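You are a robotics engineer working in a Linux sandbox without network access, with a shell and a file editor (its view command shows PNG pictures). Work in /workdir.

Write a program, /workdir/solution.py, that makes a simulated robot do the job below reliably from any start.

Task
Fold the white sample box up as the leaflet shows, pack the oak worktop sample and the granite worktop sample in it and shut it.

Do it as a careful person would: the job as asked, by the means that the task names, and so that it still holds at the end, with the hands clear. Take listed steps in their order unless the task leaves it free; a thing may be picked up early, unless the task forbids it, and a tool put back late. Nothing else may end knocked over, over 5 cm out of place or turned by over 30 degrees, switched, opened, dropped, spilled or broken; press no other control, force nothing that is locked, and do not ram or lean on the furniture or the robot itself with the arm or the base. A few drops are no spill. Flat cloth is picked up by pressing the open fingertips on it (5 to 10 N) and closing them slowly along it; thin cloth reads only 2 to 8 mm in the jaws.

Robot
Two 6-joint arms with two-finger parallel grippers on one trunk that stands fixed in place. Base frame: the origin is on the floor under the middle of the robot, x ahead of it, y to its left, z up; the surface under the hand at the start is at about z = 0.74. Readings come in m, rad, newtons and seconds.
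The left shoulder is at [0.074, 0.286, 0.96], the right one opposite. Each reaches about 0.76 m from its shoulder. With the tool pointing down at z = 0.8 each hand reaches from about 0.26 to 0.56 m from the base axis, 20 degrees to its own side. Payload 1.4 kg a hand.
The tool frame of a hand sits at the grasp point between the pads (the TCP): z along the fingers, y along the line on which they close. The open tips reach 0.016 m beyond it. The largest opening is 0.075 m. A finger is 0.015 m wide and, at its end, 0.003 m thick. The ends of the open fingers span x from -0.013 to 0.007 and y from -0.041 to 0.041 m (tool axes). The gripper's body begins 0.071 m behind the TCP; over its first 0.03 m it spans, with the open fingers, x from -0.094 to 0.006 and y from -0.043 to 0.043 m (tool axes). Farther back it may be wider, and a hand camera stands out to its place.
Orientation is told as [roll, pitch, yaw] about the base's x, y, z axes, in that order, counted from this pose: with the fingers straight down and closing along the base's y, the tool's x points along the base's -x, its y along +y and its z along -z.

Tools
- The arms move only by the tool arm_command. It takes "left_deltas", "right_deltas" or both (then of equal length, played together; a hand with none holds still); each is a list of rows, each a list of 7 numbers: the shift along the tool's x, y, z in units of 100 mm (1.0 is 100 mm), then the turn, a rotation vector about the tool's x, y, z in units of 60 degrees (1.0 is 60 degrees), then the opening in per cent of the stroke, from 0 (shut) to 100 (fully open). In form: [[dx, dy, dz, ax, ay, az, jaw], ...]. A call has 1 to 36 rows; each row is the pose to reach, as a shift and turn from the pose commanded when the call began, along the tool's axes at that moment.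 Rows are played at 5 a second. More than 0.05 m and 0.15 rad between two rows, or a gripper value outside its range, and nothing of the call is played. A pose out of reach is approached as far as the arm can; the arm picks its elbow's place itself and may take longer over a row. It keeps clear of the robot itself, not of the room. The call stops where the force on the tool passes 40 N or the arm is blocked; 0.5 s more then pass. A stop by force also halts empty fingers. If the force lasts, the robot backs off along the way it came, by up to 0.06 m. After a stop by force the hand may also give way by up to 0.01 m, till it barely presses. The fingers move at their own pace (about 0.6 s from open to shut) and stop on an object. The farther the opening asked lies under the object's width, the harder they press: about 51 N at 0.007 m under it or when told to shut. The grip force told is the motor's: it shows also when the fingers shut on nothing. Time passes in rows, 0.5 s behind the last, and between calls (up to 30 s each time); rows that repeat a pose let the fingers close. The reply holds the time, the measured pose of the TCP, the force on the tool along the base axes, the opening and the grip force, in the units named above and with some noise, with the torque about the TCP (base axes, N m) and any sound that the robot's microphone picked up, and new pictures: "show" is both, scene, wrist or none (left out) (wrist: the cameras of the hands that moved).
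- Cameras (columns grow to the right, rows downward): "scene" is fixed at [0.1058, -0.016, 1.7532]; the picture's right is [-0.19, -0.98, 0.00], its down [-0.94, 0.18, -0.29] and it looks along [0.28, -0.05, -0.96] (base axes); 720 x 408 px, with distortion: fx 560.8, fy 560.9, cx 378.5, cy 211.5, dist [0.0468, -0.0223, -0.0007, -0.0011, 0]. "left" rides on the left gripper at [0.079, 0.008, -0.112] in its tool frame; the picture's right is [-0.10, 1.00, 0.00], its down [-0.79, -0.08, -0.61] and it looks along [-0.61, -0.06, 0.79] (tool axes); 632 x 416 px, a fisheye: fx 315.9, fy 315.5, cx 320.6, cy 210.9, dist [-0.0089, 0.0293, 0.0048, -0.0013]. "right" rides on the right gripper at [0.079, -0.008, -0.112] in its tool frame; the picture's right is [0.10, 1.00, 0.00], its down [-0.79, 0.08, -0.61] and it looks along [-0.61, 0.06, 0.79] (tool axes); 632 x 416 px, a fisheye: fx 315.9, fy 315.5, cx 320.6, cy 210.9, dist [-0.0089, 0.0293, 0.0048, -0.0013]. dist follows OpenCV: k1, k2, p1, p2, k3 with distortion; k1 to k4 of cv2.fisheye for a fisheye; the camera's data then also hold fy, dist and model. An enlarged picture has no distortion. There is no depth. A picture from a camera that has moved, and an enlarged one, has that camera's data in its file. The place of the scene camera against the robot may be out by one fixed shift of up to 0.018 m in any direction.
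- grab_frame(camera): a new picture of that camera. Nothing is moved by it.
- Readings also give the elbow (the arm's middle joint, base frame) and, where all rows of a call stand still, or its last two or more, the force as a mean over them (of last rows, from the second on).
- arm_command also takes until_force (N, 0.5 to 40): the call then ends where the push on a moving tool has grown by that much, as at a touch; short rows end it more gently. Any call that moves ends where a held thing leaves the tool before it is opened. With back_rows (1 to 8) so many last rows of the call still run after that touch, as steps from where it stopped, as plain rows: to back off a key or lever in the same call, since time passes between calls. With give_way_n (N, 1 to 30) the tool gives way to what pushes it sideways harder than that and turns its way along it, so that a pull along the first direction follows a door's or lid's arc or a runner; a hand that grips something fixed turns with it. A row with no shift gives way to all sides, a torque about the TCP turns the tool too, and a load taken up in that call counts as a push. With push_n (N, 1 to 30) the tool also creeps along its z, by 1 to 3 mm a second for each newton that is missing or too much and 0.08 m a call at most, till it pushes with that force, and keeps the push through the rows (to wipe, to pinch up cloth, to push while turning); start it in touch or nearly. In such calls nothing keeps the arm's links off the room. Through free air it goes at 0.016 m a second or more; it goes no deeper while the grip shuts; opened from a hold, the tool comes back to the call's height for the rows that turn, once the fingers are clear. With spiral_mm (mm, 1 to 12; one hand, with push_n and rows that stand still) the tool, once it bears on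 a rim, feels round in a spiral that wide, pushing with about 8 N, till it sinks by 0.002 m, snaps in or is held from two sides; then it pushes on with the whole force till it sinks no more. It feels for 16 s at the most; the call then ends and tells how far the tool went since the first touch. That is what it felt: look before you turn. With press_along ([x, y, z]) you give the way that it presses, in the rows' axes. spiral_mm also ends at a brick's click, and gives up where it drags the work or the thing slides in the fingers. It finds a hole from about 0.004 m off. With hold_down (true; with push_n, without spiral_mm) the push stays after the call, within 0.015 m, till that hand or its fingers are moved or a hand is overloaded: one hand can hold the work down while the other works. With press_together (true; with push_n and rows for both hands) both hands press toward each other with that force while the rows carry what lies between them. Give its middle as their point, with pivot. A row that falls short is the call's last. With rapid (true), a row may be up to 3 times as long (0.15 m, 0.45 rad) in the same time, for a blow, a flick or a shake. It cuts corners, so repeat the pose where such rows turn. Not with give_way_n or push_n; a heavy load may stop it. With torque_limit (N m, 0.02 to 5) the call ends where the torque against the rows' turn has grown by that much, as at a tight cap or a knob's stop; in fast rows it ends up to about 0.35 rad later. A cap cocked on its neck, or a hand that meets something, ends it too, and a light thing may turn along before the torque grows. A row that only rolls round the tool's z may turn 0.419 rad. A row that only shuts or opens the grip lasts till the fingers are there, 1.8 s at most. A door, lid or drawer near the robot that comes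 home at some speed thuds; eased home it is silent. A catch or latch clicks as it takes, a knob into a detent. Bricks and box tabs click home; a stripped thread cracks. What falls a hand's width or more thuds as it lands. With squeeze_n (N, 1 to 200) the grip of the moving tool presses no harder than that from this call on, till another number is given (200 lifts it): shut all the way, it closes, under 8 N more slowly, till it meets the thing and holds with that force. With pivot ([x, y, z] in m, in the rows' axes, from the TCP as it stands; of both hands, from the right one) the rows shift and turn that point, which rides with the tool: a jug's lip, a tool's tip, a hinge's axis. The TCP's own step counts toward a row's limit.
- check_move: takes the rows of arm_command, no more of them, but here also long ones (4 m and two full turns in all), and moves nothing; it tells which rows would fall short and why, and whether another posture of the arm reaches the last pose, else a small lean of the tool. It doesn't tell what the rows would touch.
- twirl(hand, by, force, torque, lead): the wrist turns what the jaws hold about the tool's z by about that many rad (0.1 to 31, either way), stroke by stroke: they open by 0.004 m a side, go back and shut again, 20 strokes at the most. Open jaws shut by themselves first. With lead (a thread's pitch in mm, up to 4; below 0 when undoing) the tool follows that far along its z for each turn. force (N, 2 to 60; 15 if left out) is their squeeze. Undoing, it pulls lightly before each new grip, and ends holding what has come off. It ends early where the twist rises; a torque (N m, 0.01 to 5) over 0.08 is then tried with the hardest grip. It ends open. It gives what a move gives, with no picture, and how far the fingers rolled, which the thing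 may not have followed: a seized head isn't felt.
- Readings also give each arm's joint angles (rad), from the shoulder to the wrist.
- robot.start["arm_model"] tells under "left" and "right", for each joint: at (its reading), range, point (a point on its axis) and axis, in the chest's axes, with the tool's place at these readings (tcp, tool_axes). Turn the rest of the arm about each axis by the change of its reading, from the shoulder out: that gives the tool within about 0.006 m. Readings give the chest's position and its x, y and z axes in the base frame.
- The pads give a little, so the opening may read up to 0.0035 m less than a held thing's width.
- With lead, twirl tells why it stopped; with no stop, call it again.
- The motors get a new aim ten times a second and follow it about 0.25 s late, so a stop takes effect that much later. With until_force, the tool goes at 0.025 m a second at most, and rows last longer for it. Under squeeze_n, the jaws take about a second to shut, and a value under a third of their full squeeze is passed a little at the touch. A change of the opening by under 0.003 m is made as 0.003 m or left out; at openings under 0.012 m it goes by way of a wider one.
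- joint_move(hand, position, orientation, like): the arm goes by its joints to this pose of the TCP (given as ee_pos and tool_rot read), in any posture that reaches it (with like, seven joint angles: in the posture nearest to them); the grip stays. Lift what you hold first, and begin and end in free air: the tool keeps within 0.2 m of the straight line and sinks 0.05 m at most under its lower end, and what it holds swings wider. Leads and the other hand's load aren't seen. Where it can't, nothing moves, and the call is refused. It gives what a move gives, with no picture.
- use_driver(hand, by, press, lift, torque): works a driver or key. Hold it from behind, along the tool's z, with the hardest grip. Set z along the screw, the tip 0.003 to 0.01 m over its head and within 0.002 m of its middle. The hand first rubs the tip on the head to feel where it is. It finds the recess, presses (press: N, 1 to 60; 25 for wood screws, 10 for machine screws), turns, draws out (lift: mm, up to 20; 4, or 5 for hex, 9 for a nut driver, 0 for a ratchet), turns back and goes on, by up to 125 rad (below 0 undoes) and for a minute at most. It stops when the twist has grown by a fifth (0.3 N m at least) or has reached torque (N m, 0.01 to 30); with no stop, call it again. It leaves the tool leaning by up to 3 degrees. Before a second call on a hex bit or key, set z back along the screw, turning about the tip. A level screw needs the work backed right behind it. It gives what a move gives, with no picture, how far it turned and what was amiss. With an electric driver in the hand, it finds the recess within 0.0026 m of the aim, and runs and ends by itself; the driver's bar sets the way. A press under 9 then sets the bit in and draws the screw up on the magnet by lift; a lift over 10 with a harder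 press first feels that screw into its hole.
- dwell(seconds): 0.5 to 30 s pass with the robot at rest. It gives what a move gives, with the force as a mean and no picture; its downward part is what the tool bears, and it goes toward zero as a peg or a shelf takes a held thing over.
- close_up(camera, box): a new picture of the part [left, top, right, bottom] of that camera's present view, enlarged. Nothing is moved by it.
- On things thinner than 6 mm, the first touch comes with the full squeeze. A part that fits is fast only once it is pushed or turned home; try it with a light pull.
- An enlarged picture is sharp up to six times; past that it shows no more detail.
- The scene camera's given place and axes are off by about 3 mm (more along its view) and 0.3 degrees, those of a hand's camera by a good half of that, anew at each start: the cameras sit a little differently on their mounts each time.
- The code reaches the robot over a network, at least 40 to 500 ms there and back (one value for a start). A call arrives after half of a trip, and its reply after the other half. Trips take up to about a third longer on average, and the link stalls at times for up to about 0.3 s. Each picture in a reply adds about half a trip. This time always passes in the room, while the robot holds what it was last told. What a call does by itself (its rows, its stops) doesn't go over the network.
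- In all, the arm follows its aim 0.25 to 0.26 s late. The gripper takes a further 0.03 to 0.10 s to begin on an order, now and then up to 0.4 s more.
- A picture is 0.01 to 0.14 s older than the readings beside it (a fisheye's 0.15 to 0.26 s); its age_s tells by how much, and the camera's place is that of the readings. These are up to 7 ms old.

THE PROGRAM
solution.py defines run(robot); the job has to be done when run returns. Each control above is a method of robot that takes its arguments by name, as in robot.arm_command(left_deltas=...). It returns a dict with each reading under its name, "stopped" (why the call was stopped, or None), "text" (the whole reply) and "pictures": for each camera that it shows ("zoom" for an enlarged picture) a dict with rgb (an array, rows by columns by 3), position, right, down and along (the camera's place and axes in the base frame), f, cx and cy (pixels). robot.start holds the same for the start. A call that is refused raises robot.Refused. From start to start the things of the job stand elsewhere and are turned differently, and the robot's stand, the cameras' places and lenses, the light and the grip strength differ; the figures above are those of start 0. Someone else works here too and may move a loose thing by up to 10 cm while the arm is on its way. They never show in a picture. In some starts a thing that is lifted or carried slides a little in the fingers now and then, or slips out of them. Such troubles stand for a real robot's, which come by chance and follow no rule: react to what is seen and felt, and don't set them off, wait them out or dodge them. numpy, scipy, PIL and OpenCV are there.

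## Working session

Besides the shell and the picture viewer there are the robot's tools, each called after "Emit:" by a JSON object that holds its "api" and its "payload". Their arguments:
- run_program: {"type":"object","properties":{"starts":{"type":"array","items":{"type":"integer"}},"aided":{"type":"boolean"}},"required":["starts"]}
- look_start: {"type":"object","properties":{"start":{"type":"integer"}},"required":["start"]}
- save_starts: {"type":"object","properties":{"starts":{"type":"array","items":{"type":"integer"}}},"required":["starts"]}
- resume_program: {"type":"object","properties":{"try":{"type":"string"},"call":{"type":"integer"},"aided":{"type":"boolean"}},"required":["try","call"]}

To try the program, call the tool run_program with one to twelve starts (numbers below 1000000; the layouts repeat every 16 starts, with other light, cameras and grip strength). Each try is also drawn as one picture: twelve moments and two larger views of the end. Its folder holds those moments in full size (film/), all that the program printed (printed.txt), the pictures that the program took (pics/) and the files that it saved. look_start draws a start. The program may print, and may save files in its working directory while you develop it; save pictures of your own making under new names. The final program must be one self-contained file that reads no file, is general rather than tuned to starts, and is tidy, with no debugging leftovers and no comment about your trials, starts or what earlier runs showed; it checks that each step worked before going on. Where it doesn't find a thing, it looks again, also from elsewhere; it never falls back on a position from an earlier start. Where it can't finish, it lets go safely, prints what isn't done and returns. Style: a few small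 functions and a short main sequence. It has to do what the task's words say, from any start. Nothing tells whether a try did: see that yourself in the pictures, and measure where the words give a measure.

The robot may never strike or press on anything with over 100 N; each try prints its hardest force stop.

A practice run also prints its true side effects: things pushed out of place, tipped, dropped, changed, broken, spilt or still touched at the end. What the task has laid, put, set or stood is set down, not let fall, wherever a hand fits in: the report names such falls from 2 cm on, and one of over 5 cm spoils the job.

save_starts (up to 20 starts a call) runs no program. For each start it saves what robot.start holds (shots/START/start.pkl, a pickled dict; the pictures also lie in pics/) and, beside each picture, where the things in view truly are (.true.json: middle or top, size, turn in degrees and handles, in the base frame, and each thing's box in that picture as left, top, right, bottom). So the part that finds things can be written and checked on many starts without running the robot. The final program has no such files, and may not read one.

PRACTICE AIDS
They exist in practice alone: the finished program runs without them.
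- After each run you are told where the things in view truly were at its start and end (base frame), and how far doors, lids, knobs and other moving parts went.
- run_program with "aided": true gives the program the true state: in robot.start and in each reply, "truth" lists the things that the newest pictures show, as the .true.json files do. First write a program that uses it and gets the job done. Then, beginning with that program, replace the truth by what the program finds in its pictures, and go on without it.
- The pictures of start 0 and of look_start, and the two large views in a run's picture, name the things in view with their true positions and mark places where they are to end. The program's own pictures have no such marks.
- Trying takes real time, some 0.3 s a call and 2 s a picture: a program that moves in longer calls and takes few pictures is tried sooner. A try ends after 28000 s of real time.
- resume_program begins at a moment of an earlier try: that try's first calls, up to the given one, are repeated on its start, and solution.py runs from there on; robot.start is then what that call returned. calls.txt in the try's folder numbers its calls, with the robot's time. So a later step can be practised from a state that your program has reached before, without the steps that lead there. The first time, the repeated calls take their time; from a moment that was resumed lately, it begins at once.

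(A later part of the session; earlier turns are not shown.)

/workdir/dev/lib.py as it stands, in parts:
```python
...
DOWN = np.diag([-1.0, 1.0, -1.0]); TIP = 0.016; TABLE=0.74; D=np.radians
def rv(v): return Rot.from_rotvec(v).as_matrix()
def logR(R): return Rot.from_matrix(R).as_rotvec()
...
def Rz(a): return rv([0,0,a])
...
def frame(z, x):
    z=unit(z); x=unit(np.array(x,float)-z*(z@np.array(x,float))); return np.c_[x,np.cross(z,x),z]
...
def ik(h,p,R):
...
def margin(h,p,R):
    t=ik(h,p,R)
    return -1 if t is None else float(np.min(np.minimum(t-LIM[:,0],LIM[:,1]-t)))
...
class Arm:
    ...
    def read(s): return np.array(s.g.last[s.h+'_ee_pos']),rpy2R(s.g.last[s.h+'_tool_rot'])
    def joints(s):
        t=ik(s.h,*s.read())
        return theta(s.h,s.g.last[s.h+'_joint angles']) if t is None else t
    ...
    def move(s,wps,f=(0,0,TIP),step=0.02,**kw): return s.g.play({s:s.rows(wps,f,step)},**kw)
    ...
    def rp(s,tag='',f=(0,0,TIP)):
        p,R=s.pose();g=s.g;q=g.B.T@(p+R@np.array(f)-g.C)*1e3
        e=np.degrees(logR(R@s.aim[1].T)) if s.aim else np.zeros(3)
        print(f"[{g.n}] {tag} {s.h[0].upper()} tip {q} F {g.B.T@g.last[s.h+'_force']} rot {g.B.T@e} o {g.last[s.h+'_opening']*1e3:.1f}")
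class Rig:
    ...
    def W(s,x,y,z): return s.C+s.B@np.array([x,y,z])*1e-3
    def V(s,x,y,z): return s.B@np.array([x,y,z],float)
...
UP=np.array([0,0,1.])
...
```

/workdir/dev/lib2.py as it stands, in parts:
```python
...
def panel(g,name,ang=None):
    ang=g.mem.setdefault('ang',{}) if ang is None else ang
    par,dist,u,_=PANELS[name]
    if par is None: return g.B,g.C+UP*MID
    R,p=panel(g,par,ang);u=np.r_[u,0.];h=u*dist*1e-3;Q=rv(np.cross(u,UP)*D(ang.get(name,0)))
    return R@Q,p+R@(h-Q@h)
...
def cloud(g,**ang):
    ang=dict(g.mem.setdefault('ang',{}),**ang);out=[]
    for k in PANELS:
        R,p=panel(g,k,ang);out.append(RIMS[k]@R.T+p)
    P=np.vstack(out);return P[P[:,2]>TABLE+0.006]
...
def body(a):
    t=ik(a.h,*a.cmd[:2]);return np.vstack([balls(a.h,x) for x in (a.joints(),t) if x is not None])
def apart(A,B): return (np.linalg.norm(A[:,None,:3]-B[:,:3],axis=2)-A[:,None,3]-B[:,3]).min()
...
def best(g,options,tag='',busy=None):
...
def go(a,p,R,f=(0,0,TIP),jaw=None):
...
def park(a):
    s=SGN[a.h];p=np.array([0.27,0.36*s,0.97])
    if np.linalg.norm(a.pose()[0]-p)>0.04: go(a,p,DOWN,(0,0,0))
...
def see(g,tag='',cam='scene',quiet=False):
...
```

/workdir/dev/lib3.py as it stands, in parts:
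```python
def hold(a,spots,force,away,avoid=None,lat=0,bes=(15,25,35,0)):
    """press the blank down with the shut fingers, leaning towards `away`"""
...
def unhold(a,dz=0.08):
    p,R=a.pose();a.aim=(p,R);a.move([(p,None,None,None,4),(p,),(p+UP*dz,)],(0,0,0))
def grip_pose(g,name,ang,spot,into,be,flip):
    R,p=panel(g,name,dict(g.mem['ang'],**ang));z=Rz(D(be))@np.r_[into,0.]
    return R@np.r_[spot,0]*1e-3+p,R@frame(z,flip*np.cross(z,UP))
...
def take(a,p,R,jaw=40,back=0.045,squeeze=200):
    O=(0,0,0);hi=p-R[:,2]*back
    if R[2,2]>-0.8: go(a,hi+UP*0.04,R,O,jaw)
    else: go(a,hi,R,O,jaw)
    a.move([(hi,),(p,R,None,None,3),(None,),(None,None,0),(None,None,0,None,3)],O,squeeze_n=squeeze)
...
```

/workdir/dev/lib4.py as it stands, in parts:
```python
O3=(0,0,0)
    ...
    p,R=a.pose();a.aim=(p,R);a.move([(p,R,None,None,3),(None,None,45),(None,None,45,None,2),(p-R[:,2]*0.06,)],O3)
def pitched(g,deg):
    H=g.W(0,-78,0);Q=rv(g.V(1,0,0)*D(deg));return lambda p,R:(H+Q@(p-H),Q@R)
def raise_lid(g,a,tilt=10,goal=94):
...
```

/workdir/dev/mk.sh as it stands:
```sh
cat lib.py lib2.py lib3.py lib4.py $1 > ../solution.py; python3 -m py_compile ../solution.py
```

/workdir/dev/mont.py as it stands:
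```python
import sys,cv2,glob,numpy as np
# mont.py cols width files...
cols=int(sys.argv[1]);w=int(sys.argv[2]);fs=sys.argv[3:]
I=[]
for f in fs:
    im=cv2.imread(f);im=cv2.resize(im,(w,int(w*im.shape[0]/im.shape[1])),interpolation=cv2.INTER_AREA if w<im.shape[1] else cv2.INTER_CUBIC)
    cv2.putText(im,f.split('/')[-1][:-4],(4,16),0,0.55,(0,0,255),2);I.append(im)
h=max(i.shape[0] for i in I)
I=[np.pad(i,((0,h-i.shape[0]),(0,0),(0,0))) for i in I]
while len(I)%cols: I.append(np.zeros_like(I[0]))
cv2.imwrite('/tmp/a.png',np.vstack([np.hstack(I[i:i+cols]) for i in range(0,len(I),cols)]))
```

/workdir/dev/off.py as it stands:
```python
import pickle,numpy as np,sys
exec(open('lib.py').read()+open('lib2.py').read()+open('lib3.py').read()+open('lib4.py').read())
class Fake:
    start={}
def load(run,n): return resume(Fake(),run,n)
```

Emit:
{"api": "resume_program", "payload": {"try": "066_start8", "call": 220, "aided": true}}

```text
start 8: the program ran to its end; ended at 724 s after 75 calls; force stops 0; side effects: none; picture: runs/070_start8/film.png
truly, at the start (base frame, m): white sample box middle [0.435, -0.031, 0.741], turned 4.0 degrees; oak worktop sample middle [0.518, 0.355, 0.75], turned 154.0 degrees; white sample box inside top [0.435, -0.03, 0.743], turned 4.0 degrees; granite worktop sample middle [0.533, -0.407, 0.75], turned 36.0 degrees; white sample box left lid wing middle [0.321, 0.162, 0.741], turned to 0.0 degrees (shut 90.0, open 0.0); white sample box left front ear middle [0.331, -0.141, 0.741], turned to -0.0 degrees (shut 90.0, open 0.0); white sample box lid middle [0.421, 0.165, 0.741], turned to 0.0 degrees (shut 90.0, open 0.0); white sample box lid flap middle [0.415, 0.257, 0.741], turned to 0.0 degrees (shut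 90.0, open 0.0); white sample box inner wall middle [0.446, -0.188, 0.741], turned to 0.0 degrees (shut 90.0, open 0.0); white sample box wall top middle [0.444, -0.16, 0.741], turned to -0.0 degrees (shut 90.0, open 0.0); white sample box left back ear middle [0.317, 0.061, 0.741], turned to 0.0 degrees (shut 90.0, open 0.0); white sample box back wall middle [0.428, 0.07, 0.741], turned to -0.0 degrees (shut 90.0, open 0.0); white sample box front wall middle [0.442, -0.132, 0.741], turned to -0.0 degrees (shut 90.0, open 0.0); white sample box left side middle [0.324, -0.039, 0.741], turned to 0.0 degrees (shut 90.0, open 0.0); white sample box right lid wing middle [0.521, 0.176, 0.741], turned to 0.0 degrees (shut 90.0, open 0.0); white sample box right back ear middle [0.539, 0.077, 0.741], turned to 0.0 degrees (shut 90.0, open 0.0)
truly, at the end (base frame, m): white sample box middle [0.397, -0.036, 0.742], turned 5.0 degrees; oak worktop sample middle [0.518, 0.355, 0.75], turned 154.0 degrees; white sample box inside top [0.396, -0.035, 0.743], turned 5.0 degrees; granite worktop sample middle [0.533, -0.407, 0.75], turned 36.0 degrees; white sample box lid flap middle [0.372, 0.23, 0.762], turned to 92.8 degrees (shut 90.0, open 0.0); white sample box lid middle [0.378, 0.16, 0.741], turned to 0.0 degrees (shut 90.0, open 0.0); white sample box right lid wing middle [0.462, 0.171, 0.76], turned to 82.7 degrees (shut 90.0, open 0.0); white sample box left lid wing middle [0.294, 0.155, 0.76], turned to 81.7 degrees (shut 90.0, open 0.0); white sample box back wall middle [0.387, 0.065, 0.742], turned to -0.0 degrees (shut 90.0, open 0.0); white sample box right back ear middle [0.449, 0.046, 0.766], turned to 81.9 degrees (shut 90.0, open 0.0); white sample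 box left back ear middle [0.331, 0.032, 0.766], turned to 87.3 degrees (shut 90.0, open 0.0); white sample box right side middle [0.483, -0.028, 0.766], turned to 89.2 degrees (shut 90.0, open 0.0); white sample box left side middle [0.31, -0.044, 0.766], turned to 89.2 degrees (shut 90.0, open 0.0); white sample box wall top middle [0.403, -0.11, 0.791], turned to 89.9 degrees (shut 90.0, open 0.0); white sample box inner wall middle [0.403, -0.106, 0.766], turned to 89.2 degrees (shut 90.0, open 0.0); white sample box front wall middle [0.404, -0.113, 0.766], turned to 89.4 degrees (shut 90.0, open 0.0)
truly, parts that move: white sample box left lid wing turns from 90 (shut) to 0 (open) degrees: 0 at the start, 0 to 82 on the way, 81.7 at the end; white sample box left front ear turns from 90 (shut) to 0 (open) degrees: -0 at the start, -0 to 89.6 on the way, 89.6 at the end; white sample box lid turns from 90 (shut) to 0 (open) degrees: 0 at the start, 0 to 0.2 on the way, 0 at the end; white sample box lid flap turns from 90 (shut) to 0 (open) degrees: 0 at the start, 0 to 92.8 on the way, 92.8 at the end; white sample box inner wall turns from 90 (shut) to 0 (open) degrees: 0 at the start, 0 to 89.2 on the way, 89.2 at the end; white sample box wall top turns from 90 (shut) to 0 (open) degrees: -0 at the start, -0 to 90.1 on the way, 89.9 at the end; white sample box left back ear turns from 90 (shut) to 0 (open) degrees: 0 at the start, 0 to 87.9 on the way, 87.3 at the end; white sample box back wall turns from 90 (shut) to 0 (open) degrees: -0 at the start, -0.2 to -0 on the way, -0 at the end
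 plan lw d 28 to 60 left (213, 10, 1) m 0.27 c 44
[224] free moved [-2.   0.1  2. ] 0 lw=5.8
 plan lw d 28 to 66 left (213, 10, 1) m 0.27 c 44
[228] free moved [-2.1 -0.9  2. ] 0 lw=31.1
 plan lw d 34 to 125 left (213, 10, 1) m 0.26 c 43
[232] free moved [0. 0. 2.] 0 lw=58.7
 plan lw d 48 to 155 left (213, 10, 1) m 0.22 c 44
[236] free moved [0. 0. 2.] 0 lw=75.2
 plan lw d 52 to 155 left (213, 20, 1) m 0.27 c 38
[240] free moved [0. 0. 2.] 0 lw=79.6
 plan lw d 52 to 155 left (213, 20, 1) m 0.27 c 38
[244] free moved [-1.   0.1  2. ] 0 lw=82.0
 plan rw d 28 to 60 left (226, 0, 1) m 0.24 c 55
[248] free moved [-3.   0.2  2. ] 1 rw=12.4
 plan rw d 29 to 75 left (213, 0, -1) m 0.45 c 43
[252] free moved [-1.1 -0.9  2. ] 1 rw=33.6
 plan rw d 35 to 125 left (213, 0, -1) m 0.48 c 42
[256] free moved [0. 0. 2.] -1 rw=59.0
 plan rw d 48 to 155 left (213, 0, -1) m 0.50 c 37
[260] free moved [ 1.  -0.1  2. ] 0 rw=76.8
 plan rw d 52 to 155 left (213, 0, -1) m 0.51 c 35
[264] free moved [0. 0. 2.] 0 rw=80.3
 plan rw d 52 to 155 left (213, 0, -1) m 0.51 c 35
[268] free moved [ 1.  -0.1  2. ] 0 rw=82.8
 plan flap d 27 to 59 left (0, 0, -1) m 0.41 c 19
[272] free moved [0.2 2.  1. ] 0 flap=7.9
 plan flap d 27 to 68 left (0, 0, -1) m 0.41 c 18
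[276] free moved [-0.2 -2.   1. ] 0 flap=32.7
 plan flap d 34 to 125 left (0, 0, -1) m 0.39 c 20
[280] free moved [0. 0. 1.] 0 flap=58.8
 plan flap d 48 to 168 left (0, 0, -1) m 0.35 c 27
[285] free moved [0.1 1.  2. ] 0 flap=85.0
 plan flap d 52 to 168 left (0, 0, -1) m 0.34 c 30
[290] free moved [0.1 1.  2. ] 0 flap=89.7
 plan flap d 52 to 168 left (0, 0, -1) m 0.34 c 30
[295] free moved [1.1 0.9 2. ] 0 flap=92.8
```

```bash
cd /workdir/dev; python3 - <<'E'
s=open('lib4.py').read()
s=s[:s.index('def pitched')]+'''def raise_lid(g,a,goal=93):
    rest=0.6*(91-10);path=[dict(back=t) for t in (*np.linspace(0,goal,5),rest)];clouds=[cloud(g,**k) for k in path]
    def options():
        for name,s in (('lw',-1),('rw',1)):
            for be in (20,35,50,60):
                for flip in (1,-1):
                    key=(name,(s*113,238),(-s,0),s*be,flip);P=[grip_pose(g,name,k,*key[1:])+(c,) for k,c in zip(path,clouds)]
                    yield a,key,abs(be-40)/100,P+[(p-R[:,2]*0.045,R,c) for p,R,c in (P[0],P[-1])]
    _,key=best(g,options(),'raise');G=lambda t:grip_pose(g,key[0],dict(back=t),*key[1:])
    take(a,*G(0),jaw=45);a.rp('got',O3);F=lambda t:g.V(0,-np.sin(D(t)),np.cos(D(t)))
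    a.move([G(t)+(None,F(t)*1.0) for t in np.linspace(0,goal,9)[1:]]+[(None,None,None,F(goal)*1.3,2)],O3);see(g,'up',quiet=True)
    p,R=G(rest)
    a.move([G(t) for t in np.linspace(goal,rest,5)[1:]]+[(None,None,40),(None,None,40,None,2),(p-R[:,2]*0.045,)],O3)
    see(g,'free')
def lid_pusher(g,a,path,s=115):
    def pose(k,lean,x,turn,spin,off=0):
        Rp,pp=panel(g,'lid',dict(g.mem['ang'],back=k[0],lid=k[1]));w=Rz(D(turn))@g.V(0,-1,0)
        R=frame(-UP*np.cos(D(lean))+w*np.sin(D(lean)),np.cross(w,UP))@Rz(D(spin));n=Rp[:,2];c=R.T@n
        return pp+Rp@np.array([x,125.7+s,-1.4-off])*1e-3,R,np.array([-0.003+0.008*np.clip(c[0]*8,-1,1),0.003*np.clip(c[1]*8,-1,1),TIP]),n
    lean=lambda k:np.interp(k[0]+k[1],(48,90,180),(80,65,25))
    clouds=[cloud(g,back=k[0],lid=k[1]) for k in path]
    def options():
        for turn in (0,15,30,-15):
            for spin in (0,90,180,270):
                P=[pose(k,lean(k),0,turn,spin) for k in path]
                yield a,(0,turn,spin),abs(turn)/100,[(p-R@f,R,c) for (p,R,f,n),c in zip(P,clouds)]
    _,key=best(g,options(),'push');return lambda k,off=0:pose(k,lean(k),*key,off)
'''
open('lib4.py','w').write(s)
E
cat > g1.py <<'E'
FROM=('070_start8',295)
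def main(g,W,V,L,R):
    u=V(0,1,0)
    hold(R,[(-50,-76,52)],14,-u,bes=(45,35))
    raise_lid(g,L);b0=g.mem['ang']['back']
    path=[(b0,0),(70,0),(90,0),(90,20),(90,40),(90,55),(90,65),(90,75),(90,83),(90,90)]
    G=lid_pusher(g,L,path)
    p,Q,f,n=G(path[0],25);go(L,p+u*0.03,Q,f,0);L.move([(p,)],f)
    for k in path[1:]:
        p,Q,f2,n=G(k);L.move([(p,Q,None,n*2,3,f2),(None,None,None,n*2,1,f2)],f);f=f2
        if k[1]>30: L.rp(k,f);see(g,quiet=True)
    L.move([(None,None,None,n*8,3,f)],f);see(g,'pressed',quiet=True)
    unhold(L,0.12);see(g)
E
sh mk.sh g1.py
```

```text
(no output)
```

Emit:
{"api": "resume_program", "payload": {"try": "070_start8", "call": 295, "aided": true}}

```text
start 8: the program ran to its end; ended at 733 s after 2 calls; force stops 0; side effects: sample box front is still touched; sample box roll is still touched; picture: runs/071_start8/film.png
truly, at the start (base frame, m): white sample box middle [0.435, -0.031, 0.741], turned 4.0 degrees; oak worktop sample middle [0.518, 0.355, 0.75], turned 154.0 degrees; white sample box inside top [0.435, -0.03, 0.743], turned 4.0 degrees; granite worktop sample middle [0.533, -0.407, 0.75], turned 36.0 degrees; white sample box left lid wing middle [0.321, 0.162, 0.741], turned to 0.0 degrees (shut 90.0, open 0.0); white sample box left front ear middle [0.331, -0.141, 0.741], turned to -0.0 degrees (shut 90.0, open 0.0); white sample box lid middle [0.421, 0.165, 0.741], turned to 0.0 degrees (shut 90.0, open 0.0); white sample box lid flap middle [0.415, 0.257, 0.741], turned to 0.0 degrees (shut 90.0, open 0.0); white sample box inner wall middle [0.446, -0.188, 0.741], turned to 0.0 degrees (shut 90.0, open 0.0); white sample box wall top middle [0.444, -0.16, 0.741], turned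 to -0.0 degrees (shut 90.0, open 0.0); white sample box left back ear middle [0.317, 0.061, 0.741], turned to 0.0 degrees (shut 90.0, open 0.0); white sample box back wall middle [0.428, 0.07, 0.741], turned to -0.0 degrees (shut 90.0, open 0.0); white sample box front wall middle [0.442, -0.132, 0.741], turned to -0.0 degrees (shut 90.0, open 0.0); white sample box left side middle [0.324, -0.039, 0.741], turned to 0.0 degrees (shut 90.0, open 0.0); white sample box right lid wing middle [0.521, 0.176, 0.741], turned to 0.0 degrees (shut 90.0, open 0.0); white sample box right back ear middle [0.539, 0.077, 0.741], turned to 0.0 degrees (shut 90.0, open 0.0)
truly, at the end (base frame, m): white sample box middle [0.397, -0.036, 0.742], turned 5.0 degrees; oak worktop sample middle [0.518, 0.355, 0.75], turned 154.0 degrees; white sample box inside top [0.396, -0.035, 0.744], turned 5.0 degrees; granite worktop sample middle [0.533, -0.407, 0.75], turned 36.0 degrees; white sample box left front ear middle [0.346, -0.115, 0.766], turned to 89.6 degrees (shut 90.0, open 0.0); white sample box wall top middle [0.403, -0.11, 0.791], turned to 89.9 degrees (shut 90.0, open 0.0); white sample box front wall middle [0.404, -0.113, 0.766], turned to 89.4 degrees (shut 90.0, open 0.0); white sample box inner wall middle [0.403, -0.106, 0.766], turned to 89.2 degrees (shut 90.0, open 0.0); white sample box lid flap middle [0.372, 0.23, 0.762], turned to 92.8 degrees (shut 90.0, open 0.0); white sample box left side middle [0.31, -0.044, 0.767], turned to 89.2 degrees (shut 90.0, open 0.0); white sample box lid middle [0.378, 0.16, 0.742], turned to 0.0 degrees (shut 90.0, open 0.0); white sample box right lid wing middle [0.462, 0.171, 0.761], turned to 82.7 degrees (shut 90.0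, open 0.0); white sample box left lid wing middle [0.294, 0.156, 0.76], turned to 81.7 degrees (shut 90.0, open 0.0); white sample box back wall middle [0.387, 0.065, 0.743], turned to -0.8 degrees (shut 90.0, open 0.0); white sample box left back ear middle [0.331, 0.032, 0.768], turned to 87.3 degrees (shut 90.0, open 0.0); white sample box right side middle [0.483, -0.028, 0.767], turned to 89.2 degrees (shut 90.0, open 0.0)
truly, parts that move: white sample box left lid wing turns from 90 (shut) to 0 (open) degrees: 0 at the start, 0 to 82 on the way, 81.7 at the end; white sample box left front ear turns from 90 (shut) to 0 (open) degrees: -0 at the start, -0 to 89.6 on the way, 89.6 at the end; white sample box lid turns from 90 (shut) to 0 (open) degrees: 0 at the start, 0 to 0.2 on the way, 0 at the end; white sample box lid flap turns from 90 (shut) to 0 (open) degrees: 0 at the start, 0 to 92.8 on the way, 92.8 at the end; white sample box inner wall turns from 90 (shut) to 0 (open) degrees: 0 at the start, 0 to 89.2 on the way, 89.2 at the end; white sample box wall top turns from 90 (shut) to 0 (open) degrees: -0 at the start, -0 to 90.1 on the way, 89.9 at the end; white sample box left back ear turns from 90 (shut) to 0 (open) degrees: 0 at the start, 0 to 87.9 on the way, 87.3 at the end; white sample box back wall turns from 90 (shut) to 0 (open) degrees: -0 at the start, -0.8 to -0 on the way, -0.8 at the end
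 plan hold right (0, 0, 45, 0) m 0.71 c 65
 plan raise left ('rw', (113, 238), (-1, 0), 35, -1) m -0.04 c -9000
Traceback (most recent call last):
  File "solution.py", line 577, in raise_lid
    _,key=best(g,options(),'raise');G=lambda t:grip_pose(g,key[0],dict(back=t),*key[1:])
          ~~~~^^^^^^^^^^^^^^^^^^^^^
  File "solution.py", line 367, in best
    if top[0]<-5: raise ValueError('no plan '+tag)
                  ^^^^^^^^^^^^^^^^^^^^^^^^^^^^^^^^
ValueError: no plan raise
```

```bash
cd /workdir/dev; cat > t.py <<'E'
exec(open('off.py').read())
g=load('071_start8',297);L,R=g.L,g.R
for name,s,spot,into in(('lw',-1,(-113,238),(1,0)),('rw',1,(113,238),(-1,0)),('rw',1,(108,190),(-1,0)),('flap',1,(0,303),(0,-1)),('flap',1,(50,303),(0,-1))):
  for be in((0,20,35,50,60,75) if name!='flap' else (-45,-30,-15,0,15,30,45)):
    for flip in(1,-1):
        m=[margin('left',*grip_pose(g,name,{'back':b},spot,into,s*be,flip)) for b in range(0,101,10)]
        if sum(np.array(m)>0.05)>=7: print(name,spot,be,flip,''.join('#' if x>0.2 else '+' if x>0.05 else '.' for x in m), np.degrees(ik('left',*grip_pose(g,name,{'back':90},spot,into,s*be,flip))))
E
python3 t.py
```

```text
AttributeError: 'NoneType' object has no attribute 'degrees'

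The above exception was the direct cause of the following exception:

Traceback (most recent call last):
  File "/workdir/dev/t.py", line 7, in <module>
    if sum(np.array(m)>0.05)>=7: print(name,spot,be,flip,''.join('#' if x>0.2 else '+' if x>0.05 else '.' for x in m), np.degrees(ik('left',*grip_pose(g,name,{'back':90},spot,into,s*be,flip))))
                                                                                                                       ~~~~~~~~~~^^^^^^^^^^^^^^^^^^^^^^^^^^^^^^^^^^^^^^^^^^^^^^^^^^^^^^^^^^^^^^^
TypeError: loop of ufunc does not support argument 0 of type NoneType which has no callable degrees method
```

```bash
cd /workdir/dev; sed -i 's/, np.degrees(ik(.*$/)/' t.py; sed -i 's/>=7/>=5/' t.py; python3 t.py
```

```text
lw (-113, 238) 0 -1 ####+......
lw (-113, 238) 20 -1 ######.....
lw (-113, 238) 35 -1 ######+....
lw (-113, 238) 50 1 ####+......
lw (-113, 238) 50 -1 #######+...
lw (-113, 238) 60 1 ####+......
lw (-113, 238) 60 -1 ########...
lw (-113, 238) 75 1 #####+.....
lw (-113, 238) 75 -1 +########..
rw (113, 238) 35 1 ####+......
rw (113, 238) 50 1 #####+.....
rw (113, 238) 50 -1 ####+......
rw (113, 238) 60 1 ######.....
rw (113, 238) 60 -1 ####++.....
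rw (113, 238) 75 1 #######....
rw (113, 238) 75 -1 #####+.....
rw (108, 190) 35 1 ####+......
rw (108, 190) 50 1 #####+.....
rw (108, 190) 50 -1 ###++......
rw (108, 190) 60 1 ######+....
rw (108, 190) 60 -1 ###++......
rw (108, 190) 75 1 #######+...
rw (108, 190) 75 -1 ####+......
flap (0, 303) 15 1 ####+......
flap (0, 303) 30 1 #####+.....
flap (0, 303) 45 1 ######+....
flap (50, 303) 15 1 ####+......
flap (50, 303) 30 1 #####+.....
flap (50, 303) 45 1 #######....
```

```bash
cd /workdir/dev; sed -i 's/def raise_lid(g,a,goal=93):/def raise_lid(g,a,goal=62):/; s/rest=0.6\*(91-10);path/rest=0.6*(goal-10);path/' lib4.py; cat > g1.py <<'E'
FROM=('071_start8',297)
def main(g,W,V,L,R):
    u=V(0,1,0)
    raise_lid(g,L);b0=g.mem['ang']['back']
    path=[(b0,0),(50,0),(70,0),(90,0),(90,20),(90,40),(90,55),(90,65),(90,75),(90,83),(90,90)]
    G=lid_pusher(g,L,path)
    p,Q,f,n=G(path[0],15);go(L,p+u*0.06,Q,f,0);L.move([(p,)],f)
    for k in path[1:]:
        p,Q,f2,n=G(k);L.move([(p,Q,None,n*2,3,f2),(None,None,None,n*2,1,f2)],f);f=f2
        if k[1]>30 or k==(90,0): L.rp(k,f);see(g,quiet=True)
    L.move([(None,None,None,n*8,3,f)],f);see(g,'pressed',quiet=True)
    unhold(L,0.12);see(g)
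E
sh mk.sh g1.py; cat > t.py <<'E'
exec(open('off.py').read())
g=load('071_start8',297);L,R=g.L,g.R
try: raise_lid(g,L)
except AttributeError: pass
path=[(31,0),(50,0),(70,0),(90,0),(90,20),(90,40),(90,55),(90,65),(90,75),(90,83),(90,90)]
G=lid_pusher(g,L,path)
E
python3 t.py
```

```text
 plan raise left ('lw', (-113, 238), (1, 0), -50, -1) m 0.33 c 14
 plan push left (0, 0, 0) m 0.09 c 18
```

Emit:
{"api": "resume_program", "payload": {"try": "071_start8", "call": 297, "aided": true}}

```text
start 8: the program ran to its end; ended at 750 s after 6 calls; force stops 0; side effects: sample box front is still touched; sample box roll is still touched; picture: runs/072_start8/film.png
truly, at the start (base frame, m): white sample box middle [0.435, -0.031, 0.741], turned 4.0 degrees; oak worktop sample middle [0.518, 0.355, 0.75], turned 154.0 degrees; white sample box inside top [0.435, -0.03, 0.743], turned 4.0 degrees; granite worktop sample middle [0.533, -0.407, 0.75], turned 36.0 degrees; white sample box left lid wing middle [0.321, 0.162, 0.741], turned to 0.0 degrees (shut 90.0, open 0.0); white sample box left front ear middle [0.331, -0.141, 0.741], turned to -0.0 degrees (shut 90.0, open 0.0); white sample box lid middle [0.421, 0.165, 0.741], turned to 0.0 degrees (shut 90.0, open 0.0); white sample box lid flap middle [0.415, 0.257, 0.741], turned to 0.0 degrees (shut 90.0, open 0.0); white sample box inner wall middle [0.446, -0.188, 0.741], turned to 0.0 degrees (shut 90.0, open 0.0); white sample box wall top middle [0.444, -0.16, 0.741], turned to -0.0 degrees (shut 90.0, open 0.0); white sample box left back ear middle [0.317, 0.061, 0.741], turned to 0.0 degrees (shut 90.0, open 0.0); white sample box back wall middle [0.428, 0.07, 0.741],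 turned to -0.0 degrees (shut 90.0, open 0.0); white sample box front wall middle [0.442, -0.132, 0.741], turned to -0.0 degrees (shut 90.0, open 0.0); white sample box left side middle [0.324, -0.039, 0.741], turned to 0.0 degrees (shut 90.0, open 0.0); white sample box right lid wing middle [0.521, 0.176, 0.741], turned to 0.0 degrees (shut 90.0, open 0.0); white sample box right back ear middle [0.539, 0.077, 0.741], turned to 0.0 degrees (shut 90.0, open 0.0)
truly, at the end (base frame, m): white sample box middle [0.396, -0.037, 0.75], turned 6.0 degrees; oak worktop sample middle [0.518, 0.355, 0.75], turned 154.0 degrees; white sample box inside top [0.396, -0.035, 0.752], turned 6.0 degrees; granite worktop sample middle [0.533, -0.407, 0.75], turned 36.0 degrees; white sample box wall top middle [0.404, -0.115, 0.79], turned to 89.9 degrees (shut 90.0, open 0.0); white sample box front wall middle [0.404, -0.116, 0.766], turned to 89.4 degrees (shut 90.0, open 0.0); white sample box inner wall middle [0.403, -0.109, 0.767], turned to 89.2 degrees (shut 90.0, open 0.0); white sample box left lid wing middle [0.293, 0.143, 0.807], turned to 81.5 degrees (shut 90.0, open 0.0); white sample box left side middle [0.31, -0.048, 0.774], turned to 89.2 degrees (shut 90.0, open 0.0); white sample box lid flap middle [0.372, 0.213, 0.831], turned to 92.8 degrees (shut 90.0, open 0.0); white sample box lid middle [0.378, 0.154, 0.788], turned to 14.3 degrees (shut 90.0, open 0.0); white sample box left back ear middle [0.33, 0.028, 0.783], turned to 87.3 degrees (shut 90.0, open 0.0); white sample box right side middle [0.483, -0.031, 0.775], turned to 89.2 degrees (shut 90.0, open 0.0); white sample box right lid wing middle [0.462, 0.159, 0.807], turned to 82.7 degrees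 (shut 90.0, open 0.0); white sample box back wall middle [0.386, 0.063, 0.761], turned to -0.6 degrees (shut 90.0, open 0.0); white sample box right back ear middle [0.448, 0.042, 0.783], turned to 81.9 degrees (shut 90.0, open 0.0)
truly, parts that move: white sample box left lid wing turns from 90 (shut) to 0 (open) degrees: 0 at the start, 0 to 82.1 on the way, 81.5 at the end; white sample box left front ear turns from 90 (shut) to 0 (open) degrees: -0 at the start, -0 to -0 on the way, -0 at the end; white sample box lid turns from 90 (shut) to 0 (open) degrees: 0 at the start, -0.1 to 40.7 on the way, 14.3 at the end; white sample box lid flap turns from 90 (shut) to 0 (open) degrees: 0 at the start, 0 to 92.8 on the way, 92.8 at the end; white sample box inner wall turns from 90 (shut) to 0 (open) degrees: 0 at the start, 0 to 89.2 on the way, 89.2 at the end; white sample box wall top turns from 90 (shut) to 0 (open) degrees: -0 at the start, -0 to 89.9 on the way, 89.9 at the end; white sample box left back ear turns from 90 (shut) to 0 (open) degrees: 0 at the start, 0 to 87.3 on the way, 87.3 at the end; white sample box back wall turns from 90 (shut) to 0 (open) degrees: -0 at the start, -1 to 15.4 on the way, -0.6 at the end
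 plan raise left ('lw', (-113, 238), (1, 0), -50, -1) m 0.33 c 14
[299] got L tip [-91.  237.1  27.5] F [-0.7  2.2  0.4] rot [-0.4  0.7 -0.2] o 2.1
[301] up moved [-1.1 -0.9 14. ] 1 tilt 10 lid=40.7 back=15.4
[303] free moved [-1.1 -0.9 10. ] 1 tilt 6 lid=14.3
 plan push left (0, 0, 0) m 0.09 c -45
Traceback (most recent call last):
  File "solution.py", line 595, in lid_pusher
    _,key=best(g,options(),'push');return lambda k,off=0:pose(k,lean(k),*key,off)
          ~~~~^^^^^^^^^^^^^^^^^^^^
  File "solution.py", line 367, in best
    if top[0]<-5: raise ValueError('no plan '+tag)
                  ^^^^^^^^^^^^^^^^^^^^^^^^^^^^^^^^
ValueError: no plan push
```

```bash
cd /workdir/dev; cat >> lib4.py <<'E'
def push_lid(g,a,path,dbg=0,end=True):
    G=lid_pusher(g,a,path);u=g.V(0,1,0)
    p,Q,f,n=G(path[0],15);go(a,p+u*0.06,Q,f,0);a.move([(p,)],f);W=[]
    for k in path[1:]:
        p,Q,f2,n=G(k);W+=[(p,Q,None,n*2,3,f2)]
        if (dbg and k[1]>dbg) or k==path[-1]: a.move(W+[W[-1][:4]+(1,f2)],f);f=f2;W=[];a.rp(k,f);see(g,quiet=True)
    return G,f
def pack(g,a,c,yaw,x):
    pts=cloud(g);c=np.array(c);goal=g.W(x,4,13.5);y1=np.arctan2(g.B[1,0],g.B[0,0])+np.pi/2
    def setup(k,j,be):
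        T=rv([0,D(be),0])@DOWN;return Rz(D(yaw)+k*np.pi)@T,Rz(y1+j*np.pi)@T
    def options():
        for k in (0,1):
            for j in (0,1):
                for be in (0,-15,15,-30,30):
                    R0,R1=setup(k,j,be)
                    yield a,(k,j,be),abs(be)/60+np.linalg.norm(logR(R0@R1.T))/10,[(p+UP*h,R,pts) for p,R in ((c,R0),(goal,R1)) for h in (0.008,0.075)]
    _,key=best(g,options(),'pack');R0,R1=setup(*key);h=UP*0.009
    go(a,c+UP*0.06,R0,O3,100);a.move([(c+h,None,None,None,3),(None,),(None,None,0),(None,None,0,None,2)],O3,squeeze_n=200);a.rp('got',O3)
    w=UP*(2.7 if a.h=='right' else 0.7)
    a.move([(c+UP*0.075,None,None,w),(goal+UP*0.075,R1,None,w),(None,None,None,w,1),(goal+h+UP*0.01,None,None,w),(goal+h-UP*0.003,None,None,-UP,3),(None,None,84),(None,None,84,None,2),(goal+UP*0.1,)],O3,step=0.025)
E
cat > g1.py <<'E'
FROM=('070_start8',295)
def main(g,W,V,L,R):
    u=V(0,1,0);T=see(g)
    hold(R,[(0,10,3)],14,-u,bes=(25,35))
    raise_lid(g,L);b0=g.mem['ang']['back']
    G,f=push_lid(g,L,[(b0,0),(50,0),(70,0),(90,2)])
    L.move([G((70,0))[:2],G((48,0),10)[:2],(G((48,0),10)[0]+u*0.06,)],f);see(g);park(L);unhold(R);park(R)
    pack(g,R,(0.533,-0.407,0.75),36,38);park(R)
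    pack(g,L,(0.518,0.355,0.75),154,-38);park(L);see(g)
    hold(R,[(-50,-75,52)],8,-u,bes=(45,35))
    G,f=push_lid(g,L,[(g.mem['ang']['back'],0),(70,0),(90,0),(90,20),(90,40),(90,55),(90,65),(90,75),(90,83),(90,90)],30)
    L.move([(None,None,None,-UP*8,3,f)],f);see(g,'pressed',quiet=True)
    unhold(L,0.12);see(g)
E
sh mk.sh g1.py
```

```text
(no output)
```

Emit:
{"api": "resume_program", "payload": {"try": "070_start8", "call": 295, "aided": true}}

```text
start 8: the program ran to its end; ended at 749 s after 9 calls; force stops 0; side effects: sample box is still touched; picture: runs/073_start8/film.png
truly, at the start (base frame, m): white sample box middle [0.435, -0.031, 0.741], turned 4.0 degrees; oak worktop sample middle [0.518, 0.355, 0.75], turned 154.0 degrees; white sample box inside top [0.435, -0.03, 0.743], turned 4.0 degrees; granite worktop sample middle [0.533, -0.407, 0.75], turned 36.0 degrees; white sample box left lid wing middle [0.321, 0.162, 0.741], turned to 0.0 degrees (shut 90.0, open 0.0); white sample box left front ear middle [0.331, -0.141, 0.741], turned to -0.0 degrees (shut 90.0, open 0.0); white sample box lid middle [0.421, 0.165, 0.741], turned to 0.0 degrees (shut 90.0, open 0.0); white sample box lid flap middle [0.415, 0.257, 0.741], turned to 0.0 degrees (shut 90.0, open 0.0); white sample box inner wall middle [0.446, -0.188, 0.741], turned to 0.0 degrees (shut 90.0, open 0.0); white sample box wall top middle [0.444, -0.16, 0.741], turned to -0.0 degrees (shut 90.0, open 0.0); white sample box left back ear middle [0.317, 0.061, 0.741], turned to 0.0 degrees (shut 90.0, open 0.0); white sample box back wall middle [0.428, 0.07, 0.741], turned to -0.0 degrees (shut 90.0, open 0.0); white sample box front wall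 middle [0.442, -0.132, 0.741], turned to -0.0 degrees (shut 90.0, open 0.0); white sample box left side middle [0.324, -0.039, 0.741], turned to 0.0 degrees (shut 90.0, open 0.0); white sample box right lid wing middle [0.521, 0.176, 0.741], turned to 0.0 degrees (shut 90.0, open 0.0); white sample box right back ear middle [0.539, 0.077, 0.741], turned to 0.0 degrees (shut 90.0, open 0.0)
truly, at the end (base frame, m): white sample box middle [0.397, -0.036, 0.741], turned 5.0 degrees; oak worktop sample middle [0.518, 0.355, 0.75], turned 154.0 degrees; white sample box inside top [0.396, -0.035, 0.743], turned 5.0 degrees; granite worktop sample middle [0.533, -0.407, 0.75], turned 36.0 degrees; white sample box inner wall middle [0.403, -0.106, 0.766], turned to 89.2 degrees (shut 90.0, open 0.0); white sample box front wall middle [0.404, -0.113, 0.766], turned to 89.4 degrees (shut 90.0, open 0.0); white sample box wall top middle [0.403, -0.109, 0.791], turned to 89.9 degrees (shut 90.0, open 0.0); white sample box right side middle [0.483, -0.028, 0.766], turned to 89.1 degrees (shut 90.0, open 0.0); white sample box left side middle [0.31, -0.044, 0.766], turned to 89.2 degrees (shut 90.0, open 0.0); white sample box left back ear middle [0.331, 0.032, 0.766], turned to 87.3 degrees (shut 90.0, open 0.0); white sample box right back ear middle [0.449, 0.046, 0.766], turned to 82.5 degrees (shut 90.0, open 0.0); white sample box back wall middle [0.387, 0.064, 0.748], turned to 15.8 degrees (shut 90.0, open 0.0); white sample box left lid wing middle [0.294, 0.146, 0.792], turned to 81.6 degrees (shut 90.0, open 0.0); white sample box lid flap middle [0.373, 0.219, 0.811], turned to 92.8 degrees (shut 90.0, open 0.0); white sample box lid middle [0.379, 0.156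, 0.773], turned to -0.9 degrees (shut 90.0, open 0.0); white sample box right lid wing middle [0.463, 0.162, 0.792], turned to 82.7 degrees (shut 90.0, open 0.0)
truly, parts that move: white sample box left lid wing turns from 90 (shut) to 0 (open) degrees: 0 at the start, 0 to 81.7 on the way, 81.6 at the end; white sample box left front ear turns from 90 (shut) to 0 (open) degrees: -0 at the start, -0 to -0 on the way, -0 at the end; white sample box lid turns from 90 (shut) to 0 (open) degrees: 0 at the start, -0.9 to 6.8 on the way, -0.9 at the end; white sample box lid flap turns from 90 (shut) to 0 (open) degrees: 0 at the start, 0 to 92.8 on the way, 92.8 at the end; white sample box inner wall turns from 90 (shut) to 0 (open) degrees: 0 at the start, 0 to 89.2 on the way, 89.2 at the end; white sample box wall top turns from 90 (shut) to 0 (open) degrees: -0 at the start, -0 to 89.9 on the way, 89.9 at the end; white sample box left back ear turns from 90 (shut) to 0 (open) degrees: 0 at the start, 0 to 87.3 on the way, 87.3 at the end; white sample box back wall turns from 90 (shut) to 0 (open) degrees: -0 at the start, -0 to 53.5 on the way, 15.8 at the end
[296]  moved [0. 0. 2.] 0 
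 plan hold right (0, 0, 25, 0) m 0.55 c 21
 plan raise left ('lw', (-113, 238), (1, 0), -50, -1) m 0.33 c 14
[300] got L tip [-89.5 236.9  27.9] F [0.3 1.  0.5] rot [-0.3  0.3 -0.4] o 2.0
['left hand out of reach, approached as far as the arm can: row 16 (row 16: the arm would meet the other arm; short by 0.008 m and 0.052 rad)']
[302] up moved [0. 0. 1.] 0 back=53.5 rbe=86.7 lid=6.8
[304] free moved [0. 0. 1.] 0 back=15.8
 plan push left (0, 0, 0) m 0.09 c 1
Traceback (most recent call last):
  File "solution.py", line 595, in lid_pusher
    _,key=best(g,options(),'push');return lambda k,off=0:pose(k,lean(k),*key,off)
          ~~~~^^^^^^^^^^^^^^^^^^^^
  File "solution.py", line 367, in best
    if top[0]<-5: raise ValueError('no plan '+tag)
                  ^^^^^^^^^^^^^^^^^^^^^^^^^^^^^^^^
ValueError: no plan push
```

```bash
cd /workdir/dev; sed -i 's/def raise_lid(g,a,goal=62):/def raise_lid(g,a,goal=70):/; s/rest=0.6\*(goal-10);path/rest=0.6*(goal-22);path/; s/def lid_pusher(g,a,path,s=115)/def lid_pusher(g,a,path,s=125)/' lib4.py; sed -i 's/hold(R,\[(0,10,3)\],14,-u,bes=(25,35))/hold(R,[(0,10,3)],14,-u,bes=(42,))/' g1.py; sh mk.sh g1.py
```

```text
(no output)
```

Emit:
{"api": "resume_program", "payload": {"try": "070_start8", "call": 295, "aided": true}}

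```text
start 8: the program ran to its end; ended at 749 s after 9 calls; force stops 0; side effects: sample box is still touched; picture: runs/074_start8/film.png
truly, at the start (base frame, m): white sample box middle [0.435, -0.031, 0.741], turned 4.0 degrees; oak worktop sample middle [0.518, 0.355, 0.75], turned 154.0 degrees; white sample box inside top [0.435, -0.03, 0.743], turned 4.0 degrees; granite worktop sample middle [0.533, -0.407, 0.75], turned 36.0 degrees; white sample box left lid wing middle [0.321, 0.162, 0.741], turned to 0.0 degrees (shut 90.0, open 0.0); white sample box left front ear middle [0.331, -0.141, 0.741], turned to -0.0 degrees (shut 90.0, open 0.0); white sample box lid middle [0.421, 0.165, 0.741], turned to 0.0 degrees (shut 90.0, open 0.0); white sample box lid flap middle [0.415, 0.257, 0.741], turned to 0.0 degrees (shut 90.0, open 0.0); white sample box inner wall middle [0.446, -0.188, 0.741], turned to 0.0 degrees (shut 90.0, open 0.0); white sample box wall top middle [0.444, -0.16, 0.741], turned to -0.0 degrees (shut 90.0, open 0.0); white sample box left back ear middle [0.317, 0.061, 0.741], turned to 0.0 degrees (shut 90.0, open 0.0); white sample box back wall middle [0.428, 0.07, 0.741], turned to -0.0 degrees (shut 90.0, open 0.0); white sample box front wall middle [0.442, -0.132, 0.741], turned to -0.0 degrees (shut 90.0, open 0.0); white sample box left side middle [0.324, -0.039, 0.741], turned to 0.0 degrees (shut 90.0, open 0.0); white sample box right lid wing middle [0.521, 0.176, 0.741], turned to 0.0 degrees (shut 90.0, open 0.0); white sample box right back ear middle [0.539, 0.077, 0.741], turned to 0.0 degrees (shut 90.0, open 0.0)
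truly, at the end (base frame, m): white sample box middle [0.398, -0.034, 0.741], turned 6.0 degrees; oak worktop sample middle [0.518, 0.355, 0.75], turned 154.0 degrees; white sample box inside top [0.397, -0.033, 0.743], turned 6.0 degrees; granite worktop sample middle [0.533, -0.407, 0.75], turned 36.0 degrees; white sample box inner wall middle [0.404, -0.104, 0.766], turned to 89.2 degrees (shut 90.0, open 0.0); white sample box front wall middle [0.405, -0.111, 0.766], turned to 89.4 degrees (shut 90.0, open 0.0); white sample box wall top middle [0.405, -0.108, 0.791], turned to 89.9 degrees (shut 90.0, open 0.0); white sample box left lid wing middle [0.295, 0.142, 0.803], turned to 80.9 degrees (shut 90.0, open 0.0); white sample box right side middle [0.484, -0.026, 0.766], turned to 89.1 degrees (shut 90.0, open 0.0); white sample box left side middle [0.311, -0.043, 0.766], turned to 89.2 degrees (shut 90.0, open 0.0); white sample box left back ear middle [0.331, 0.034, 0.766], turned to 87.5 degrees (shut 90.0, open 0.0); white sample box right back ear middle [0.449, 0.048, 0.766], turned to 82.5 degrees (shut 90.0, open 0.0); white sample box back wall middle [0.388, 0.065, 0.75], turned to 21.3 degrees (shut 90.0, open 0.0); white sample box lid flap middle [0.373, 0.212, 0.829], turned to 92.8 degrees (shut 90.0, open 0.0); white sample box lid middle [0.379, 0.154, 0.785], turned to -0.4 degrees (shut 90.0, open 0.0); white sample box right lid wing middle [0.463, 0.158, 0.803], turned to 82.7 degrees (shut 90.0, open 0.0)
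truly, parts that move: white sample box left lid wing turns from 90 (shut) to 0 (open) degrees: 0 at the start, 0 to 81.7 on the way, 80.9 at the end; white sample box left front ear turns from 90 (shut) to 0 (open) degrees: -0 at the start, -0 to -0 on the way, -0 at the end; white sample box lid turns from 90 (shut) to 0 (open) degrees: 0 at the start, -0.4 to 6.2 on the way, -0.4 at the end; white sample box lid flap turns from 90 (shut) to 0 (open) degrees: 0 at the start, 0 to 92.8 on the way, 92.8 at the end; white sample box inner wall turns from 90 (shut) to 0 (open) degrees: 0 at the start, 0 to 89.2 on the way, 89.2 at the end; white sample box wall top turns from 90 (shut) to 0 (open) degrees: -0 at the start, -0 to 89.9 on the way, 89.9 at the end; white sample box left back ear turns from 90 (shut) to 0 (open) degrees: 0 at the start, 0 to 87.5 on the way, 87.5 at the end; white sample box back wall turns from 90 (shut) to 0 (open) degrees: -0 at the start, -0 to 62.7 on the way, 21.3 at the end
[296]  moved [0. 0. 2.] 0 
 plan hold right (0, 0, 42, 0) m 0.64 c 23
 plan raise left ('lw', (-113, 238), (1, 0), -50, -1) m 0.15 c 14
[300] got L tip [-89.3 237.   27.8] F [-0.3  1.1  0.6] rot [-0.4  0.2 -0. ] o 2.0
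['left hand out of reach, approached as far as the arm can: row 16 (row 16: the arm would meet the other arm; short by 0.007 m and 0.052 rad)']
[302] up moved [1.2 1.9 1. ] 1 back=62.7 rbe=87.5 lid=6.2
[304] free moved [1.2 1.9 1. ] 1 back=21.3
 plan push left (0, 0, 0) m 0.09 c 20
                                       ~~~~~~~^^^^^
  File "solution.py", line 116, in solve
    if t is None or (t-s.off<LIM[:,0]).any() or (t-s.off>LIM[:,1]).any(): raise ValueError(f'unreachable {s.h} {1e3*p} {None if t is None else np.degrees(t)}')
                                                                          ^^^^^^^^^^^^^^^^^^^^^^^^^^^^^^^^^^^^^^^^^^^^^^^^^^^^^^^^^^^^^^^^^^^^^^^^^^^^^^^^^^^^^
ValueError: unreachable left [361.5 285.  789.1] [ 25.2  70.7  -6.7  87.8 -68.5  63.5]
```

```bash
cd /workdir; ls runs/074_start8/pics; cd dev; cat > t.py <<'E'
exec(open('off.py').read())
for run in ('072_start8','073_start8','074_start8'):
  g=load(run,301 if run>'073' else 300);L,R=g.L,g.R
  print(np.degrees(L.joints()),np.degrees(ik('left',*L.cmd[:2])),np.degrees(R.joints()),apart(body(L),body(R)))
E
python3 t.py; python3 mont.py 2 640 $(ls ../runs/074_start8/pics/*.png | tail -2)
```

```text
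360_scene.json
360_scene.png
361_scene.json
361_scene.png
367_scene.json
367_scene.png
369_scene.json
369_scene.png
[-51.1  27.    3.4  70.2   8.8  38.9] [-51.6  27.6   2.   66.9   7.3  38.6] [ 15.9  22.8  34.9  22.8  43.1 -77.7] 0.07250047017787134
[-49.8  23.3   8.9  63.1   5.8  40.8] [-49.8  23.3   8.9  63.1   5.8  40.8] [ 34.9  43.3   7.5  27.2  23.4 -60.6] 0.03660380094517062
[-53.5  34.1  -5.8  75.3  10.   36.5] [-53.5  34.1  -5.8  75.3  10.   36.5] [ 28.5  40.8  18.3  11.8  39.1 -63.1] 0.04617730407132597
```

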